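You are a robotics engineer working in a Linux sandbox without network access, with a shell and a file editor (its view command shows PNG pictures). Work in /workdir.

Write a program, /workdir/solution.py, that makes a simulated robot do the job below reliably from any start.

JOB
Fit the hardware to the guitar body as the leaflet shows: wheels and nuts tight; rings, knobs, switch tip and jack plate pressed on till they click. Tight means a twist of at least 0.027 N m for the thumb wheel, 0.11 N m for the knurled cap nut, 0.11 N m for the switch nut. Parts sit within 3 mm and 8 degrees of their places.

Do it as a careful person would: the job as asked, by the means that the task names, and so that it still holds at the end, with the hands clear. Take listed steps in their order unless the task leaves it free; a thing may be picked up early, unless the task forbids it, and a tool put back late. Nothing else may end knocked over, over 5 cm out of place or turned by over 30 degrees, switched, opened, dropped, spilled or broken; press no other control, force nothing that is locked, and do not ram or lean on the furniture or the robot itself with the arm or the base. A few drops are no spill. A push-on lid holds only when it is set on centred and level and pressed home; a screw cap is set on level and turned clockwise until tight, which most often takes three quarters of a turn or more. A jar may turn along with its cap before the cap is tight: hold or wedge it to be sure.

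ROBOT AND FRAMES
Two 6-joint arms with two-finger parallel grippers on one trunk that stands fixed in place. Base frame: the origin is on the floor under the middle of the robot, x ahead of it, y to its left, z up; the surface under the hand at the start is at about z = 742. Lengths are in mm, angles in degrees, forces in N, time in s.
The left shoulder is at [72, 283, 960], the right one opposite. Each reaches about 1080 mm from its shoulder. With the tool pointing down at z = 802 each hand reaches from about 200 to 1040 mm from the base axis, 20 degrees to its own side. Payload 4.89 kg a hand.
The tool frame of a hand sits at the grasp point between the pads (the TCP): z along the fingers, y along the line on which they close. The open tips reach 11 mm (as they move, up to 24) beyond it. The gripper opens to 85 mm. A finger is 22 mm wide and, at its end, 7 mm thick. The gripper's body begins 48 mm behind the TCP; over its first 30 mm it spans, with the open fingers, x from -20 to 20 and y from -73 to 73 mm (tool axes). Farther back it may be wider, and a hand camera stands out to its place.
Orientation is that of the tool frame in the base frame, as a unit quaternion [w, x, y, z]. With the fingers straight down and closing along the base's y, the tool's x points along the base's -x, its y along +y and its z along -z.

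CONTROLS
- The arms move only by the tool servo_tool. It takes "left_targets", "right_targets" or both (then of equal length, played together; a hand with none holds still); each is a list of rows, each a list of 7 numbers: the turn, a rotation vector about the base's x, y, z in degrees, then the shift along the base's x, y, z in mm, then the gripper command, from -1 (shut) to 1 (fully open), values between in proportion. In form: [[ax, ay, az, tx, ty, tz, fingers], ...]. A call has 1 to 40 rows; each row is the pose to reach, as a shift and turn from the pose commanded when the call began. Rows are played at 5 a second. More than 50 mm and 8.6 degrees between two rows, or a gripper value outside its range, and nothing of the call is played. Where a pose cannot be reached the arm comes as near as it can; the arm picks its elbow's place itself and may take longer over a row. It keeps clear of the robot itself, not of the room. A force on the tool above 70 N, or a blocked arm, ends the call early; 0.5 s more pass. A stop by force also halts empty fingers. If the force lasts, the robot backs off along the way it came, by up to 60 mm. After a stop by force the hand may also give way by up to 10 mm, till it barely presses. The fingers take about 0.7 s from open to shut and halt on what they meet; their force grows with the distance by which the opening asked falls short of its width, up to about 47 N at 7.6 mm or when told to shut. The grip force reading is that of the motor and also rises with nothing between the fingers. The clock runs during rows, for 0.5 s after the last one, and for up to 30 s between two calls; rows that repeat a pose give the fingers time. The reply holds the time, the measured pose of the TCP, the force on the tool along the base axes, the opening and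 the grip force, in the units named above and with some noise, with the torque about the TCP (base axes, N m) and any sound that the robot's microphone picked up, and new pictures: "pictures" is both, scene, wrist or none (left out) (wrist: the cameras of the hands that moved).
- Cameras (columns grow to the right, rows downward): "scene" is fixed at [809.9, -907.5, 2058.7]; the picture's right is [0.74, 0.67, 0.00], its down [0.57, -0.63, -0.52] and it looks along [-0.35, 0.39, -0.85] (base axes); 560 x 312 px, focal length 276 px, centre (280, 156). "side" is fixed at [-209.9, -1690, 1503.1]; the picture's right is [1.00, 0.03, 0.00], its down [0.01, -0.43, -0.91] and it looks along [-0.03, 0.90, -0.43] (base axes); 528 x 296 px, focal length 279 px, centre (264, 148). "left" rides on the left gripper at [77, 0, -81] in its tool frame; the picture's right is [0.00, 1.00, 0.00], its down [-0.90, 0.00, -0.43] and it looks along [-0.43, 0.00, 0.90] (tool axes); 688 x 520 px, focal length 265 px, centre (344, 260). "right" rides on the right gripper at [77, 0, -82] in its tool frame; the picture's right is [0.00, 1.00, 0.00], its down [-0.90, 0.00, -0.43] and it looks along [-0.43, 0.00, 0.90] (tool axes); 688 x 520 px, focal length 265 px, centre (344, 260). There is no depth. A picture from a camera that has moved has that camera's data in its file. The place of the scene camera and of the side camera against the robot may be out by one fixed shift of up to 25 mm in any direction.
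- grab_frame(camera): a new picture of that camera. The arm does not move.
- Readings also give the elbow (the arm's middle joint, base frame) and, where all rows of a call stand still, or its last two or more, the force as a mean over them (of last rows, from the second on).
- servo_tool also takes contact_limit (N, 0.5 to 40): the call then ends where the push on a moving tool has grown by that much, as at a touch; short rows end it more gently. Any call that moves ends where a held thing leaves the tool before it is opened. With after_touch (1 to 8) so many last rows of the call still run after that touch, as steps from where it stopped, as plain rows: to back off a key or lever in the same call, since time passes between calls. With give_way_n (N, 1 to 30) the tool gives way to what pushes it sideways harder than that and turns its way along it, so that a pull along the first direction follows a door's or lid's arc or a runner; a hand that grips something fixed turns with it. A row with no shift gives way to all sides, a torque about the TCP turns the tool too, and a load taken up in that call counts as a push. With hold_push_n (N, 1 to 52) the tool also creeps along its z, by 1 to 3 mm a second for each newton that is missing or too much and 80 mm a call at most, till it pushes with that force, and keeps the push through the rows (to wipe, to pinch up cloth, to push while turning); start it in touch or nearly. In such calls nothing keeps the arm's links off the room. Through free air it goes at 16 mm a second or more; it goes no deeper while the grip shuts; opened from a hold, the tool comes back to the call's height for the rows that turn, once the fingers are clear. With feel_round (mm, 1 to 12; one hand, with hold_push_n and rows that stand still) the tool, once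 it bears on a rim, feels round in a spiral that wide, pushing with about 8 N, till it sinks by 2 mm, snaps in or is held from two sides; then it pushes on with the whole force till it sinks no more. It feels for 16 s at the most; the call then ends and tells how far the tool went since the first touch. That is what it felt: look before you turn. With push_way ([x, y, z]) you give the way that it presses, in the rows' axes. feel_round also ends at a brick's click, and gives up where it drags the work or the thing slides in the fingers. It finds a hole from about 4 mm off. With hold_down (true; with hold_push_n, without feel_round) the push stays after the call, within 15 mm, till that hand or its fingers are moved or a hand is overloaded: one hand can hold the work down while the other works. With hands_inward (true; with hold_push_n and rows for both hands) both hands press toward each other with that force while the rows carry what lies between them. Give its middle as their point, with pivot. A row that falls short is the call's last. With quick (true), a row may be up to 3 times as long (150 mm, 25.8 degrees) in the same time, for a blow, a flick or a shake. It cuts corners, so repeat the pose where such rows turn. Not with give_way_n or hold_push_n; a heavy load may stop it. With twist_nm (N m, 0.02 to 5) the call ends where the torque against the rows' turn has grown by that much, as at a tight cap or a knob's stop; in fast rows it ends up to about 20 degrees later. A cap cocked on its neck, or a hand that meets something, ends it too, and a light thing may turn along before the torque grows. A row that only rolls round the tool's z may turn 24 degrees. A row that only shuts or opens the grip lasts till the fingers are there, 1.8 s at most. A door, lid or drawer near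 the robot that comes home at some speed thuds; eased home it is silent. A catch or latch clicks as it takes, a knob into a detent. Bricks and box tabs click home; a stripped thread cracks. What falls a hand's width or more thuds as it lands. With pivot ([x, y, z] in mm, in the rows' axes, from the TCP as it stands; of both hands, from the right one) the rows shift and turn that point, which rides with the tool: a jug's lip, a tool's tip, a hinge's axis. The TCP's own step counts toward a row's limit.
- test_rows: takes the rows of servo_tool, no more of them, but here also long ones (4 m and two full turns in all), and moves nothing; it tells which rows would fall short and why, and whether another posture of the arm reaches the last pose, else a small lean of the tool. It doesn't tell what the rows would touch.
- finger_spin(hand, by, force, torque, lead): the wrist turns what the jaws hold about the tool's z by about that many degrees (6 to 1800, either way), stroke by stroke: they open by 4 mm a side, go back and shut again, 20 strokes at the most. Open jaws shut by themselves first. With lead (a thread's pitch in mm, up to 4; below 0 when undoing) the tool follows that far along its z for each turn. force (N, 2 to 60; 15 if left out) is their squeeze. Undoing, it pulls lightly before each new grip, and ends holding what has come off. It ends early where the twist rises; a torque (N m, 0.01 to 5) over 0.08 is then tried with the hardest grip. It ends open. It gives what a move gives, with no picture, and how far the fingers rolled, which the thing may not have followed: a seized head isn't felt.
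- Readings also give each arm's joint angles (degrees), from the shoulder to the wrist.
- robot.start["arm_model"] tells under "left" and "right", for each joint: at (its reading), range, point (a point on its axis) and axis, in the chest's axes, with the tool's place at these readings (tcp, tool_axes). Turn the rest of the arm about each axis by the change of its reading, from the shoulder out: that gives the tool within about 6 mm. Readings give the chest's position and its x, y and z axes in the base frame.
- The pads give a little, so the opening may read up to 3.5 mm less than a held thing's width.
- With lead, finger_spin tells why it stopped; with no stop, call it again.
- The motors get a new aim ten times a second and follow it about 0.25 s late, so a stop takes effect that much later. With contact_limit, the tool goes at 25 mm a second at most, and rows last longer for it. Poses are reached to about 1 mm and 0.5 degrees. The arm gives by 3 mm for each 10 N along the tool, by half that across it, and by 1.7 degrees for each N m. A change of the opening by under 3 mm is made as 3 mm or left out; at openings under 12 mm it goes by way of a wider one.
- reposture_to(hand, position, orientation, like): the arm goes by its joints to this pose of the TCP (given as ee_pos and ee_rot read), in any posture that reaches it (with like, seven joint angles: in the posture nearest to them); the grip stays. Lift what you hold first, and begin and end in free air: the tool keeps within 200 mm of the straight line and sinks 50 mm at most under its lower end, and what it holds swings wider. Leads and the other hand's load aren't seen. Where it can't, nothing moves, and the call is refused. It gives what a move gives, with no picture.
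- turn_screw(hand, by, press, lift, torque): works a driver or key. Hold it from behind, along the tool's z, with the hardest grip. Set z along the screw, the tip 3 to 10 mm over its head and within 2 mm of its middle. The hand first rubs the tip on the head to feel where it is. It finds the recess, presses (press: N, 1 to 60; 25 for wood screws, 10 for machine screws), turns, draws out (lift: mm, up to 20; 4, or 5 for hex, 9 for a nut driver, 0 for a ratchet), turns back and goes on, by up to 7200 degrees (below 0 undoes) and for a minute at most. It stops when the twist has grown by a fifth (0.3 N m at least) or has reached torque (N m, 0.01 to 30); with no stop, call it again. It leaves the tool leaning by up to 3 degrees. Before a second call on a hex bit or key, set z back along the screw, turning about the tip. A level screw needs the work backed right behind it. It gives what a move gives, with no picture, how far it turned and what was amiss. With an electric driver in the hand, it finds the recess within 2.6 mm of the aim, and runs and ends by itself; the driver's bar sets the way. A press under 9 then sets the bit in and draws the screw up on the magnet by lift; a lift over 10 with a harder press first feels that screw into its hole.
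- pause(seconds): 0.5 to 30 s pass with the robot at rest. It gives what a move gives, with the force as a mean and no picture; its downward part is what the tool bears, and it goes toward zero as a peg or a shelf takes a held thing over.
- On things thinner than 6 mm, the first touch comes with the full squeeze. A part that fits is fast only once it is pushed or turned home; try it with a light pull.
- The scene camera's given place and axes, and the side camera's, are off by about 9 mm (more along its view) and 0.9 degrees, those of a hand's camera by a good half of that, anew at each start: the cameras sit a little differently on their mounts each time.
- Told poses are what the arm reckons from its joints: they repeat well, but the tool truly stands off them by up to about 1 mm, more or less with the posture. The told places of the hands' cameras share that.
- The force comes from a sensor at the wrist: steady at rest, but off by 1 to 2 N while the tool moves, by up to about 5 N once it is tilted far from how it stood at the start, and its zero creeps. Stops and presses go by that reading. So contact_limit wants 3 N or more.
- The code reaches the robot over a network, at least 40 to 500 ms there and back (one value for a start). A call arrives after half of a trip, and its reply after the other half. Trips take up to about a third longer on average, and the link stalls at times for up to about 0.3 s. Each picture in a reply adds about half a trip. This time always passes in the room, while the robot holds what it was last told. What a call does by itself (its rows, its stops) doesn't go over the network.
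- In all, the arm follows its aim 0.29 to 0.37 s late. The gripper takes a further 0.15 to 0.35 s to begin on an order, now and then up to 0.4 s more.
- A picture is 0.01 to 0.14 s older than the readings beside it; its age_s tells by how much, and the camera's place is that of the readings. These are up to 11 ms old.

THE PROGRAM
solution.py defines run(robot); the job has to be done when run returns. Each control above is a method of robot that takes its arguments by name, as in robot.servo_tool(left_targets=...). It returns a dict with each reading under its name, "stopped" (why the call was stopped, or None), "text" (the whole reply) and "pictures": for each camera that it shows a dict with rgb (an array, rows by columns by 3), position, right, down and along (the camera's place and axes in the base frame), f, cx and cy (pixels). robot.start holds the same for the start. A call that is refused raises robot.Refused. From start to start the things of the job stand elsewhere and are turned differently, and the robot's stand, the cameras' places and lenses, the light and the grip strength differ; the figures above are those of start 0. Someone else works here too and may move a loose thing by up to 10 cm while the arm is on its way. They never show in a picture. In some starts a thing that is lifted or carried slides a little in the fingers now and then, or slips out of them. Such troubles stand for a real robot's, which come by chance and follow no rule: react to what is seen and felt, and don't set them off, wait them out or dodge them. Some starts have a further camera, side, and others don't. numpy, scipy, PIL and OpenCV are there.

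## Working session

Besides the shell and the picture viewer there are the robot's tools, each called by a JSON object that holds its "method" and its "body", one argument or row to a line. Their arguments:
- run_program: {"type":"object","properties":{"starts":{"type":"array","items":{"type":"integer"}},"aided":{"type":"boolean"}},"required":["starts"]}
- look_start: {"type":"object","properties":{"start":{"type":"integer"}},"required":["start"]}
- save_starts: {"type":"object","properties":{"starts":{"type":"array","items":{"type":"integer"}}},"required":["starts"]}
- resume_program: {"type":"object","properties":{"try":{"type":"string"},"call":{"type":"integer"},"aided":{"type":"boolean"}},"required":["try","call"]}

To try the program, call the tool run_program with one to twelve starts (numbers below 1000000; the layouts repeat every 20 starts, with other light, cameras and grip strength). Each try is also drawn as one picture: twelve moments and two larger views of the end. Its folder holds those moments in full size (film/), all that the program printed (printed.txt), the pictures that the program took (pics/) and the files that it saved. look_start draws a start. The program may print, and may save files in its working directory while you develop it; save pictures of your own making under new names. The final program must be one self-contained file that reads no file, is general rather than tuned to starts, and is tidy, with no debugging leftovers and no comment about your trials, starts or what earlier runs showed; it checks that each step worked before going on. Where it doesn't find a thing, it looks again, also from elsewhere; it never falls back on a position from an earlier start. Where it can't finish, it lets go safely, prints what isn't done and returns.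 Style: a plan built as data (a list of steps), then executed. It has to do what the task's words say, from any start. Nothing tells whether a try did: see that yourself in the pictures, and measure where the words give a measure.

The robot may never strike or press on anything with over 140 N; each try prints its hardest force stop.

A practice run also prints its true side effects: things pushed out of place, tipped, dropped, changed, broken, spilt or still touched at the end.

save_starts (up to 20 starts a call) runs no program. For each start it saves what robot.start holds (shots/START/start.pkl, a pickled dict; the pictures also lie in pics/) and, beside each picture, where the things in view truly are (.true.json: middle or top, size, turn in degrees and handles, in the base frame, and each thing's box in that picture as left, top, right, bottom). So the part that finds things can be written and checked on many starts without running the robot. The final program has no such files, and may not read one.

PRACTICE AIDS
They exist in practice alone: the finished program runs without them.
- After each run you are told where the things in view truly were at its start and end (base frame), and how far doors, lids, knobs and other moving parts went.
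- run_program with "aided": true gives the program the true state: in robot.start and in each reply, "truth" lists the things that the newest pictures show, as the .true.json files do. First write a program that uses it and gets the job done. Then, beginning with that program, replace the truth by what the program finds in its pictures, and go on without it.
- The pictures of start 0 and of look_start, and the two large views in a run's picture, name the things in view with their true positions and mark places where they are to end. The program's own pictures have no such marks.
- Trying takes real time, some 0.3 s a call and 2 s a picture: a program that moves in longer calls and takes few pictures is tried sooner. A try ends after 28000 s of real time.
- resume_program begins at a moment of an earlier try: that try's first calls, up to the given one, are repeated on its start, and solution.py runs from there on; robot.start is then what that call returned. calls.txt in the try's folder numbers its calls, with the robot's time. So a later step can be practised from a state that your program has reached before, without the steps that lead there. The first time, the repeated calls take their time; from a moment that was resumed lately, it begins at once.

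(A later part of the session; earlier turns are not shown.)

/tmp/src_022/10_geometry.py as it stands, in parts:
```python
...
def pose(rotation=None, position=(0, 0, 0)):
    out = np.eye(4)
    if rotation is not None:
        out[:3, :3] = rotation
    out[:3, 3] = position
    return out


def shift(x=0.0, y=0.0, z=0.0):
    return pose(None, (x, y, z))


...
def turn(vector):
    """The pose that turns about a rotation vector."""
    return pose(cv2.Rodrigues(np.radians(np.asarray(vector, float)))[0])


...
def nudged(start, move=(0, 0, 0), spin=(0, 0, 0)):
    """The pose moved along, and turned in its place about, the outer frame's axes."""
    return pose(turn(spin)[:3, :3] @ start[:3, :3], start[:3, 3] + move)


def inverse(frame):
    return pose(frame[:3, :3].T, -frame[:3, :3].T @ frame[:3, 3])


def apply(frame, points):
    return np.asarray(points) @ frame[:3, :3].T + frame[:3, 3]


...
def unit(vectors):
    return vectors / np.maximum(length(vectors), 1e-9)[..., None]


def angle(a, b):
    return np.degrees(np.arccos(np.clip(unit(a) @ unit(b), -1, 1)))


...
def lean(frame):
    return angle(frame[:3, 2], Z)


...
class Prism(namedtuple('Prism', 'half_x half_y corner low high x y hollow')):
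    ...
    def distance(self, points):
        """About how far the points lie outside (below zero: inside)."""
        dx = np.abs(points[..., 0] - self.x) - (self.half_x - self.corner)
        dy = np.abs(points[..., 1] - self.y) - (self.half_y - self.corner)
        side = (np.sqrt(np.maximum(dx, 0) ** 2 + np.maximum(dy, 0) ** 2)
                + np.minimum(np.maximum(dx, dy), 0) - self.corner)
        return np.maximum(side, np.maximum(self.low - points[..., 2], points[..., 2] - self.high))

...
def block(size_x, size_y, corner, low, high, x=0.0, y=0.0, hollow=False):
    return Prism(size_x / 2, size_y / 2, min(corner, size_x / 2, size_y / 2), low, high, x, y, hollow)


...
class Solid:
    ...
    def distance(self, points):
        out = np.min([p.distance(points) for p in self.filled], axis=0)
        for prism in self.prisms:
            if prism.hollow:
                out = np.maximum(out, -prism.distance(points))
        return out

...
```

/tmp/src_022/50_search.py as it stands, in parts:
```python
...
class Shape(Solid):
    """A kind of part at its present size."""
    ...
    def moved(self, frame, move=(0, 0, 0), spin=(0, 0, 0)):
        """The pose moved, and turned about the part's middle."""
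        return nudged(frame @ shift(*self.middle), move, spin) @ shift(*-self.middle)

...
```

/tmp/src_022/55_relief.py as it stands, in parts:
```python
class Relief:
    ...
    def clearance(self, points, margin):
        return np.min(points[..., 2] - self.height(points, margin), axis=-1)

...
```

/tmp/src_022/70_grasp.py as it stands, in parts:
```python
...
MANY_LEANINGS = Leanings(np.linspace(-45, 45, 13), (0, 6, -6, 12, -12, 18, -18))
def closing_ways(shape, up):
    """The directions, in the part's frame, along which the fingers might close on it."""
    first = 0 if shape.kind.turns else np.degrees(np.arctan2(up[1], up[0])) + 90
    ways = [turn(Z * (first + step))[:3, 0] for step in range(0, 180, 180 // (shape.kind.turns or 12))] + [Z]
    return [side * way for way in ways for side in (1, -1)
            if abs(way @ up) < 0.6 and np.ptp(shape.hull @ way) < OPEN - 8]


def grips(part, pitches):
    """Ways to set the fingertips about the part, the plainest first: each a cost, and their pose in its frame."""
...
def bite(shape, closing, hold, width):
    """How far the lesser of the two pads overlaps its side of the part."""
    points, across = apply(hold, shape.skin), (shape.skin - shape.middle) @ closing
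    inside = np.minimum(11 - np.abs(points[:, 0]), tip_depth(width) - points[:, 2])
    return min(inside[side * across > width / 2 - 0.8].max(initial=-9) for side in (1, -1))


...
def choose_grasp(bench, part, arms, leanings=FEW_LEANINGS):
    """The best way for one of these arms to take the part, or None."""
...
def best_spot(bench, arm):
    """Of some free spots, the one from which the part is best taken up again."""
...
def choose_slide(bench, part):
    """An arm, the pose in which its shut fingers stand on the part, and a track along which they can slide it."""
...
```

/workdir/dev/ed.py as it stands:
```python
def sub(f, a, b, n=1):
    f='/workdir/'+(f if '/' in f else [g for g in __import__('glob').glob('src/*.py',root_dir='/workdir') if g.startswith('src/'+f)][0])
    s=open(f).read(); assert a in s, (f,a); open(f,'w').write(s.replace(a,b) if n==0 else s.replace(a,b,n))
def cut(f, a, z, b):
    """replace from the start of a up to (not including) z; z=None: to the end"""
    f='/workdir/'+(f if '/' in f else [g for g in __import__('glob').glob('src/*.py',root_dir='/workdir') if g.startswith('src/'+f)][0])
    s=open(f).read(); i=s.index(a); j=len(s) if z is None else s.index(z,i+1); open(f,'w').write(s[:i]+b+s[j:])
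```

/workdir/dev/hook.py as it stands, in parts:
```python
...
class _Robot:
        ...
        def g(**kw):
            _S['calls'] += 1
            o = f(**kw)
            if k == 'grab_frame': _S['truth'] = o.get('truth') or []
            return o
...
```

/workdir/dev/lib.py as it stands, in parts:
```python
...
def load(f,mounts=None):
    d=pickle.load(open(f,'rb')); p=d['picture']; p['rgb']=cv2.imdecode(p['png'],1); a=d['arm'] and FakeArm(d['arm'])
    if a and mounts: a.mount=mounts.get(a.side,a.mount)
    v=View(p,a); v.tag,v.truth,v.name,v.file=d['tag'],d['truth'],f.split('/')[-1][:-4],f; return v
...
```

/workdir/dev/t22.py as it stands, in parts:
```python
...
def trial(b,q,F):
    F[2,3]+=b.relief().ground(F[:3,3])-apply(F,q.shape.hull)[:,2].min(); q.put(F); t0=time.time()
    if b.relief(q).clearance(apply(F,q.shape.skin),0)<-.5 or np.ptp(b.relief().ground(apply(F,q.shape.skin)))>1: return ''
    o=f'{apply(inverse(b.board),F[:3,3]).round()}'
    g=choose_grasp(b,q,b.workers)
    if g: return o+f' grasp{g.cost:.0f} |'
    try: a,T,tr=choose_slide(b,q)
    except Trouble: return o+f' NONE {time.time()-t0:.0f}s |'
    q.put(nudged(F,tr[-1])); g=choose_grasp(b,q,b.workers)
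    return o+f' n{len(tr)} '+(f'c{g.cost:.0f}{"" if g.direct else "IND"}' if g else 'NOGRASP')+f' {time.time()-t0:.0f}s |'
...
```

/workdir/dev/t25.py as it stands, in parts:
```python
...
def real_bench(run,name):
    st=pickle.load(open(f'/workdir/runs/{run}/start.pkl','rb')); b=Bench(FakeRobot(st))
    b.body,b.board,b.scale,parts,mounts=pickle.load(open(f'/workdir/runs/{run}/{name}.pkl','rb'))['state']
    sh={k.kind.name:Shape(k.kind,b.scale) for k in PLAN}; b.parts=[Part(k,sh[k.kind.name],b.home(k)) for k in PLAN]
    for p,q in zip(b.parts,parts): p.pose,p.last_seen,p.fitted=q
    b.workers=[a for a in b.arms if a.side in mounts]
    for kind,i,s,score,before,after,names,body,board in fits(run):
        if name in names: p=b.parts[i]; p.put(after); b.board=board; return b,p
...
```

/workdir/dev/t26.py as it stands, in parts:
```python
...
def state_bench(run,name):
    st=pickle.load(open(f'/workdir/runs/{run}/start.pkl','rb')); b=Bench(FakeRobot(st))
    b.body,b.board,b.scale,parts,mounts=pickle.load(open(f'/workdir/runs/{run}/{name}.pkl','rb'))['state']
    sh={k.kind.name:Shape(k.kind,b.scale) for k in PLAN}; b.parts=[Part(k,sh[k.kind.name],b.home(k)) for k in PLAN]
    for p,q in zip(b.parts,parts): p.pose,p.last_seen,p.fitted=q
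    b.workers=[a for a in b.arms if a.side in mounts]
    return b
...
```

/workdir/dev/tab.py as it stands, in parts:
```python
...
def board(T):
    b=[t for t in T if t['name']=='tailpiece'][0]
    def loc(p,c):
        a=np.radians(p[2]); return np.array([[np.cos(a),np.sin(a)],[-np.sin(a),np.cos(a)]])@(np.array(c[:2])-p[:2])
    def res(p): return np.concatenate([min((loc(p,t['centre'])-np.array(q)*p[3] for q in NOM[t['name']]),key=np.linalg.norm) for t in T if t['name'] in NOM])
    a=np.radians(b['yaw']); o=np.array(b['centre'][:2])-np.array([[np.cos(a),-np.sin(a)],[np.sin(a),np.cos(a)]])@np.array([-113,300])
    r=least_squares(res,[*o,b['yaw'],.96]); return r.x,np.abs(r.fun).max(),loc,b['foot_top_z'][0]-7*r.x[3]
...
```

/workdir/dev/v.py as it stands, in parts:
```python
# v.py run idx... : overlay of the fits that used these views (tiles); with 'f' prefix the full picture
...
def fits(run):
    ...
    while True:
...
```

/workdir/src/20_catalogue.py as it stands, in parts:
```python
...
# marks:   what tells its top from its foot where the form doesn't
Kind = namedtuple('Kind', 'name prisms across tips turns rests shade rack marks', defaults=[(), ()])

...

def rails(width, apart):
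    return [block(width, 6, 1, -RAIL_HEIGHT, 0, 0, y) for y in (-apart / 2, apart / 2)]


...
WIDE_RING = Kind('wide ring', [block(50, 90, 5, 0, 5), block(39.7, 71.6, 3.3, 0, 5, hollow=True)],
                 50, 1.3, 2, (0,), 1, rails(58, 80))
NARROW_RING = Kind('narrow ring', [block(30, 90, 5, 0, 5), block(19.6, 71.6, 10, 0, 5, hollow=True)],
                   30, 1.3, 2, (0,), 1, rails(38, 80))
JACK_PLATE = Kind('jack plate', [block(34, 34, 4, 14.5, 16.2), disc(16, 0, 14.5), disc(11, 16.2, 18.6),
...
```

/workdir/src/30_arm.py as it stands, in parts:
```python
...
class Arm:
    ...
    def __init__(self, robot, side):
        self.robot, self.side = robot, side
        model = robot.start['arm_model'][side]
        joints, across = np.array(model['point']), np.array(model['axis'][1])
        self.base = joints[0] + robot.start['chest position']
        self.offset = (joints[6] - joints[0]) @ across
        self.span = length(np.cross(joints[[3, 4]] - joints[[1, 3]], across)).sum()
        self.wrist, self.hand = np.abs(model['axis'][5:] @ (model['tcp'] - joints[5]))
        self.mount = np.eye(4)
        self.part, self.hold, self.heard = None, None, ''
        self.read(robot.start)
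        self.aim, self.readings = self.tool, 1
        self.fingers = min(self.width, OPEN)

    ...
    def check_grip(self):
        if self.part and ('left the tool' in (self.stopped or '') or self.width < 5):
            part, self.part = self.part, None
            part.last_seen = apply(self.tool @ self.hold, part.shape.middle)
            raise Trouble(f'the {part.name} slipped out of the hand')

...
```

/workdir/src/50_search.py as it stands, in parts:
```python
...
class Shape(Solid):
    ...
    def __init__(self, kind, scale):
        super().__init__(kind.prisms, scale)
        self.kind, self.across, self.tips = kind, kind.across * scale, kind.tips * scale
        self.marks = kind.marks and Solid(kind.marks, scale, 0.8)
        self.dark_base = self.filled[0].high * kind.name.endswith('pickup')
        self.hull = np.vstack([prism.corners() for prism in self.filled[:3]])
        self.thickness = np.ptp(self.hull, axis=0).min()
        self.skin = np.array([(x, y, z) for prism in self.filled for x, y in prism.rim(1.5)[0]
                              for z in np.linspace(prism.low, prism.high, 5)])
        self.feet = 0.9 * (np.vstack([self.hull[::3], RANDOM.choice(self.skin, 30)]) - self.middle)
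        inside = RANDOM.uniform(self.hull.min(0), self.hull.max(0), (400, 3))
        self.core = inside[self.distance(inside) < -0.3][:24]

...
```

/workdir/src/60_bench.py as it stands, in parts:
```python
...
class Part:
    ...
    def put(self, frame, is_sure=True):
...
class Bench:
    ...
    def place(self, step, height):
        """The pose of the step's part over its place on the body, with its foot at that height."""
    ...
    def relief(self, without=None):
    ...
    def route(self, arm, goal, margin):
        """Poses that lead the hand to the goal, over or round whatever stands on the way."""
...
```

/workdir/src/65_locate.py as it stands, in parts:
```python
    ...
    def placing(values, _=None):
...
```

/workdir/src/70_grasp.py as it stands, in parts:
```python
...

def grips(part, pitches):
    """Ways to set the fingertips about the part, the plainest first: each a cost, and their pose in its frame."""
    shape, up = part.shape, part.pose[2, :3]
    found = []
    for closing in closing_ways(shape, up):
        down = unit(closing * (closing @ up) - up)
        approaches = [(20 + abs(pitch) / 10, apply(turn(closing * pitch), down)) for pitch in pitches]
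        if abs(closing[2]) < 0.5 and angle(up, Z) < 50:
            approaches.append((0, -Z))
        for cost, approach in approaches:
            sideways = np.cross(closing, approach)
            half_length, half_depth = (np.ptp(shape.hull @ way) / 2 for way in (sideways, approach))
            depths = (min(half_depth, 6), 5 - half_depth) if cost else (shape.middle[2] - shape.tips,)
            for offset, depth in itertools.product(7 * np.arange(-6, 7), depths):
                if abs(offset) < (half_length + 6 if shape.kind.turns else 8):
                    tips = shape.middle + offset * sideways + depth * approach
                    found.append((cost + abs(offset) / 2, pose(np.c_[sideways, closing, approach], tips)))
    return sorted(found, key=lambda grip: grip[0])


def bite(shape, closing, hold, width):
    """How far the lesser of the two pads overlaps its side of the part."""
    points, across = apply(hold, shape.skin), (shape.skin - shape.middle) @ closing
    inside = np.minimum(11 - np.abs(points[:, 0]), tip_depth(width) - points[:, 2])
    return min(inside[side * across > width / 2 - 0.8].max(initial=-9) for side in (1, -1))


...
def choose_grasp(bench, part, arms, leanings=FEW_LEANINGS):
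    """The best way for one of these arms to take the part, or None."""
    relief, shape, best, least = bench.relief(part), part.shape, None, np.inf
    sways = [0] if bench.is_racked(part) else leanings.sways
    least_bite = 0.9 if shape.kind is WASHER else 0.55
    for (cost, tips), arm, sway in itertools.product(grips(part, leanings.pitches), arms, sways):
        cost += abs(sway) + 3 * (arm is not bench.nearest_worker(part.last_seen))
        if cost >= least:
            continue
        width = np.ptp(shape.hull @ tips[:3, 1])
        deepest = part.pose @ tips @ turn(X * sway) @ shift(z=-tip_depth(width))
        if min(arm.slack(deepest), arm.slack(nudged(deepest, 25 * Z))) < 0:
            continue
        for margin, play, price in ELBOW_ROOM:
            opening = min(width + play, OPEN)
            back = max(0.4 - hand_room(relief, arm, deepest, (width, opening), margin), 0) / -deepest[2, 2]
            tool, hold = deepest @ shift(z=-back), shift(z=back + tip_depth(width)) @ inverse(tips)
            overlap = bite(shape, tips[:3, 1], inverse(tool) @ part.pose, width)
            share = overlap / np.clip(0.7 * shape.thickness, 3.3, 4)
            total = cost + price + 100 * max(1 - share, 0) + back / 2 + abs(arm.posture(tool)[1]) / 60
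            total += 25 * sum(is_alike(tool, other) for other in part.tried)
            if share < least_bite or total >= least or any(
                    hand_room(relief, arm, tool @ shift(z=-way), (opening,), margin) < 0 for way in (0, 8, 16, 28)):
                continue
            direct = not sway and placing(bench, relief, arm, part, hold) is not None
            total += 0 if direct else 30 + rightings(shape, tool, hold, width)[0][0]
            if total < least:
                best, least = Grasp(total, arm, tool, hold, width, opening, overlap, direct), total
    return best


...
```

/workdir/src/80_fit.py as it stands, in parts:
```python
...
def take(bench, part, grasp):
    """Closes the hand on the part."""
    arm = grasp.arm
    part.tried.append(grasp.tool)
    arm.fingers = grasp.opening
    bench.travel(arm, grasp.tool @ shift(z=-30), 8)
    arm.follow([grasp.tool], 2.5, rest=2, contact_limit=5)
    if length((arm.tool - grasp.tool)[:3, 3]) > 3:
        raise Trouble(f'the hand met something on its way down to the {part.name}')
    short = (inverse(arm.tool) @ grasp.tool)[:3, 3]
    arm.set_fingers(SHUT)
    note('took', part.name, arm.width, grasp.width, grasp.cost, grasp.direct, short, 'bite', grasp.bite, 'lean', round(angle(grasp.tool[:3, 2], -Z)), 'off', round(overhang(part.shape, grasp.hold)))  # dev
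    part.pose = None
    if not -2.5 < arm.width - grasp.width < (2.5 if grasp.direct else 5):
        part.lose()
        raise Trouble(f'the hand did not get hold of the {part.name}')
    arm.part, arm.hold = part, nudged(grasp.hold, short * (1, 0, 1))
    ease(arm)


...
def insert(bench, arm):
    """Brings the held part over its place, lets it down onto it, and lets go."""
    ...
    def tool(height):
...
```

```bash
cd /workdir; cp -r src /tmp/src_025; python3 - <<'EOF'
import sys; sys.path.insert(0,'dev')
from ed import *
sub('20',"""Kind = namedtuple('Kind', 'name prisms across tips turns rests shade rack marks', defaults=[(), ()])""","""# walls:   by what a ring can be taken with one finger inside it
Kind = namedtuple('Kind', 'name prisms across tips turns rests shade rack marks walls', defaults=[(), (), ()])""")
sub('20','''def rails(width, apart):''','''def long_walls(outer, inner):
    return [block((outer - inner) / 2, 90, 0.5, 0, 5, side * (outer + inner) / 4) for side in (1, -1)]


def rails(width, apart):''')
sub('20','rails(58, 80))','rails(58, 80), walls=long_walls(50, 39.7))')
sub('20','rails(38, 80))','rails(38, 80), walls=long_walls(30, 19.6))')
sub('50','''        self.dark_base =''','''        self.walls = [Shape(kind._replace(prisms=[wall], walls=()), scale) for wall in kind.walls]
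        self.dark_base =''')
cut('70','def grips','def bite','''def grips(shape, up, pitches, is_wall):
    """Ways to set the fingertips about a part or a wall of it: each a cost, their pose in its frame, and the shape."""
    for closing in closing_ways(shape, up):
        down = unit(closing * (closing @ up) - up)
        approaches = [(20 + abs(pitch) / 10, apply(turn(closing * pitch), down)) for pitch in pitches]
        if abs(closing[2]) < 0.5 and angle(up, Z) < 50:
            approaches.append((0, -Z))
        for cost, approach in approaches:
            sideways = np.cross(closing, approach)
            half_length, half_depth = (np.ptp(shape.hull @ way) / 2 for way in (sideways, approach))
            depths = (min(half_depth, 6), 5 - half_depth) if cost else (shape.middle[2] - shape.tips,)
            for offset, depth in itertools.product(7 * np.arange(-6, 7), depths):
                if abs(offset) < (half_length + 6 if shape.kind.turns and not is_wall else 8):
                    tips = shape.middle + offset * sideways + depth * approach
                    yield cost + abs(offset) / 2 + 15 * is_wall, pose(np.c_[sideways, closing, approach], tips), shape


''')
sub('70','''    for (cost, tips), arm, sway in itertools.product(grips(part, leanings.pitches), arms, sways):''','''    options = [grip for piece in [shape, *shape.walls]
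               for grip in grips(piece, part.pose[2, :3], leanings.pitches, piece is not shape)]
    for (cost, tips, piece), arm, sway in itertools.product(sorted(options, key=lambda grip: grip[0]), arms, sways):''')
sub('70',"        width = np.ptp(shape.hull @ tips[:3, 1])","        width = np.ptp(piece.hull @ tips[:3, 1])")
sub('70',"overlap = bite(shape,","overlap = bite(piece,")
sub('70',"direct = not sway and placing","direct = piece is shape and not sway and placing")
sub('30',"self.part, self.hold, self.heard = None, None, ''","self.part, self.hold, self.held_width, self.heard = None, None, 0, ''")
sub('30',"or self.width < 5):","or self.width < min(5, self.held_width / 2)):")
sub('80',"    arm.part, arm.hold = part, nudged(grasp.hold, short * (1, 0, 1))","    arm.part, arm.hold, arm.held_width = part, nudged(grasp.hold, short * (1, 0, 1)), arm.width")
EOF
cd dev; cat > t31.py <<'EOF'
# random resting poses along the carry route: is there a grasp or a slide?
from t26 import *
from scipy.optimize import minimize
run=sys.argv[1]; N=int(sys.argv[2]); rng=np.random.default_rng(int(run[-3:])); FS=fits(run); keep=[]
for i in map(int,sys.argv[3:]):
    f=[f for f in FS if f[1]==i and f[0]=='inspect' and pickle.load(open(f'/workdir/runs/{run}/{f[6][-1]}.pkl','rb'))['state'][3][i-1][2]==(i>0)][0]
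    b=state_bench(run,f[6][-1]); p=b.parts[i]; p.put(f[5]); S=p.shape; g=choose_grasp(b,p,b.workers); arm=g.arm
    if not g.direct: p.put(b.board@shift(50,270,0)); g=choose_grasp(b,p,b.workers); arm=g.arm
    arm.part,arm.hold,arm.aim,arm.width,arm.fingers=p,g.hold,nudged(g.tool,15*Z),g.width,0; p.pose=None; R=b.relief()
    path=b.route(arm,b.place(p.step,p.step.meets+9)@placing(b,R,arm,p,g.hold)@inverse(g.hold),8); arm.part=None
    res={}; t0=time.time()
    for k in range(N):
        F=path[rng.integers(len(path))]@g.hold; F=S.moved(F,spin=rng.choice(S.kind.rests[:2])*F[:3,1]); F=S.moved(F,(*rng.normal(0,12,2),0),Z*rng.normal(0,12 if S.kind.turns else 99))
        pts=S.skin[S.distance(S.skin)<.5]; pts=np.vstack([pts,S.points,S.core])
        def z(t): return -R.clearance(apply(S.moved(F,spin=(*t,0)),pts),0)
        t=minimize(z,(0,0),method='Nelder-Mead',options=dict(initial_simplex=[(0,0),(5,0),(0,5)],xatol=.2,fatol=.05)).x
        p.put(S.moved(F,Z*z(t),(*t,0))); p.missed=[]; F=p.pose
        q=choose_grasp(b,p,[arm]) or choose_grasp(b,p,[arm],MANY_LEANINGS)
        if q: r='wall' if q.width<6 and S.kind.turns else 'weak' if q.bite<2.8 else 'grasp'
        else:
            try: choose_slide(b,p); r='slide'
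            except Trouble: r='NONE'; keep.append((run,f[6][-1],i,F)); print('   ',(apply(inverse(b.body),apply(F,S.middle))/b.scale).round(),round(lean(F)),end='')
        res[r]=res.get(r,0)+1
    print('\n'*('NONE' in res)+p.name,res,f'{time.time()-t0:.0f}s',flush=True)
pickle.dump(keep,open(f'/tmp/none_{run}.pkl','wb'))
EOF
cat > t29.py <<'EOF'
from t25 import *
b,p=real_bench('025_start925','v106'); g=choose_grasp(b,p,b.workers); print(g.cost,g.width,g.opening,g.bite,angle(g.tool[:3,2],-Z),g.direct)
arm=g.arm; arm.part,arm.hold,arm.aim,arm.width=p,g.hold,g.tool,g.width; p.pose=None; T=best_spot(b,arm); print(apply(inverse(b.board),(T@g.hold)[:3,3]),lean(T@g.hold))
EOF
python3 t29.py; (timeout 570 python3 t31.py 025_start928 25 0 3 9 10 11 1 4 12 14 > /tmp/o1.txt 2>&1 & timeout 570 python3 t31.py 025_start938 25 6 7 8 9 11 5 15 16 18 > /tmp/o2.txt 2>&1; wait); cat /tmp/o1.txt /tmp/o2.txt
```

```text
47.626301386534436 4.857343938239527 18.857343938239527 3.228690936298392 23.81847121362345 False
[ 14.21 240.     0.  ] 0.0
tailpiece {'grasp': 25} 32s
    [ -4. 115.   6.] 0
bridge {'grasp': 24, 'NONE': 1} 25s
wide ring {'grasp': 22, 'weak': 1, 'wall': 2} 7s
narrow ring {'grasp': 23, 'wall': 1, 'weak': 1} 11s
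narrow ring {'grasp': 23, 'wall': 2} 7s
thumb wheel {'grasp': 25} 5s
cap nut {'grasp': 25} 30s
jack plate {'grasp': 25} 19s
switch nut {'grasp': 24, 'slide': 1} 15s
silver pickup {'grasp': 25} 31s
black pickup {'grasp': 25} 47s
white pickup {'grasp': 25} 31s
wide ring {'grasp': 23, 'wall': 2} 4s
narrow ring {'grasp': 23, 'weak': 1, 'wall': 1} 7s
cap nut {'grasp': 25} 35s
switch tip {'grasp': 23, 'weak': 2} 26s
cream knob {'grasp': 24, 'slide': 1} 55s
black knob {'grasp': 25} 42s
```

```bash
cd /workdir; ls; wc -l src/*.py; cat dev/final.sh; ls tries 2>/dev/null | tail -5
```

```text
__pycache__
dev
pics
runs
shots
solution.py
src
start0
  206 src/10_geometry.py
  133 src/20_catalogue.py
  157 src/30_arm.py
  163 src/40_view.py
   41 src/45_calibrate.py
  167 src/50_search.py
   56 src/55_relief.py
  170 src/60_bench.py
  202 src/65_locate.py
  217 src/70_grasp.py
  306 src/80_fit.py
   59 src/90_plan.py
 1877 total
cd /workdir; cat src/*.py | grep -v '# dev$' > solution.py; python3 -m py_compile solution.py
grep -n 'note(' solution.py; awk 'length>120 {print FNR": "length}' solution.py
python3 - <<'PY'
import ast,re,collections
s=open('/workdir/solution.py').read(); t=ast.parse(s)
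print('lines',s.count('\n'),'triple blank',[s[:m.start()].count('\n') for m in re.finditer(r'\n{4,}',s)])
words=collections.Counter(re.findall(r'[A-Za-z_]\w*',s))
for n in ast.walk(t):
    if isinstance(n,(ast.FunctionDef,ast.ClassDef)) and words[n.name]<2: print('unused',n.name)
    if isinstance(n,ast.Attribute) and isinstance(n.ctx,ast.Store) and not any(isinstance(m,ast.Attribute) and m.attr==n.attr and isinstance(m.ctx,ast.Load) for m in ast.walk(t)): print('unused attr',n.attr)
    if isinstance(n,(ast.FunctionDef,ast.Module)):
        st={m.id for m in ast.walk(n) if isinstance(m,ast.Name) and isinstance(m.ctx,ast.Store)}|({a.arg for a in n.args.args} if isinstance(n,ast.FunctionDef) else set())
        ld={m.id for m in ast.walk(n) if isinstance(m,ast.Name) and isinstance(m.ctx,ast.Load)}
        if st-ld-{'_','self'}: print('unused in',getattr(n,'name','module'),st-ld-{'_','self'})
PY
```

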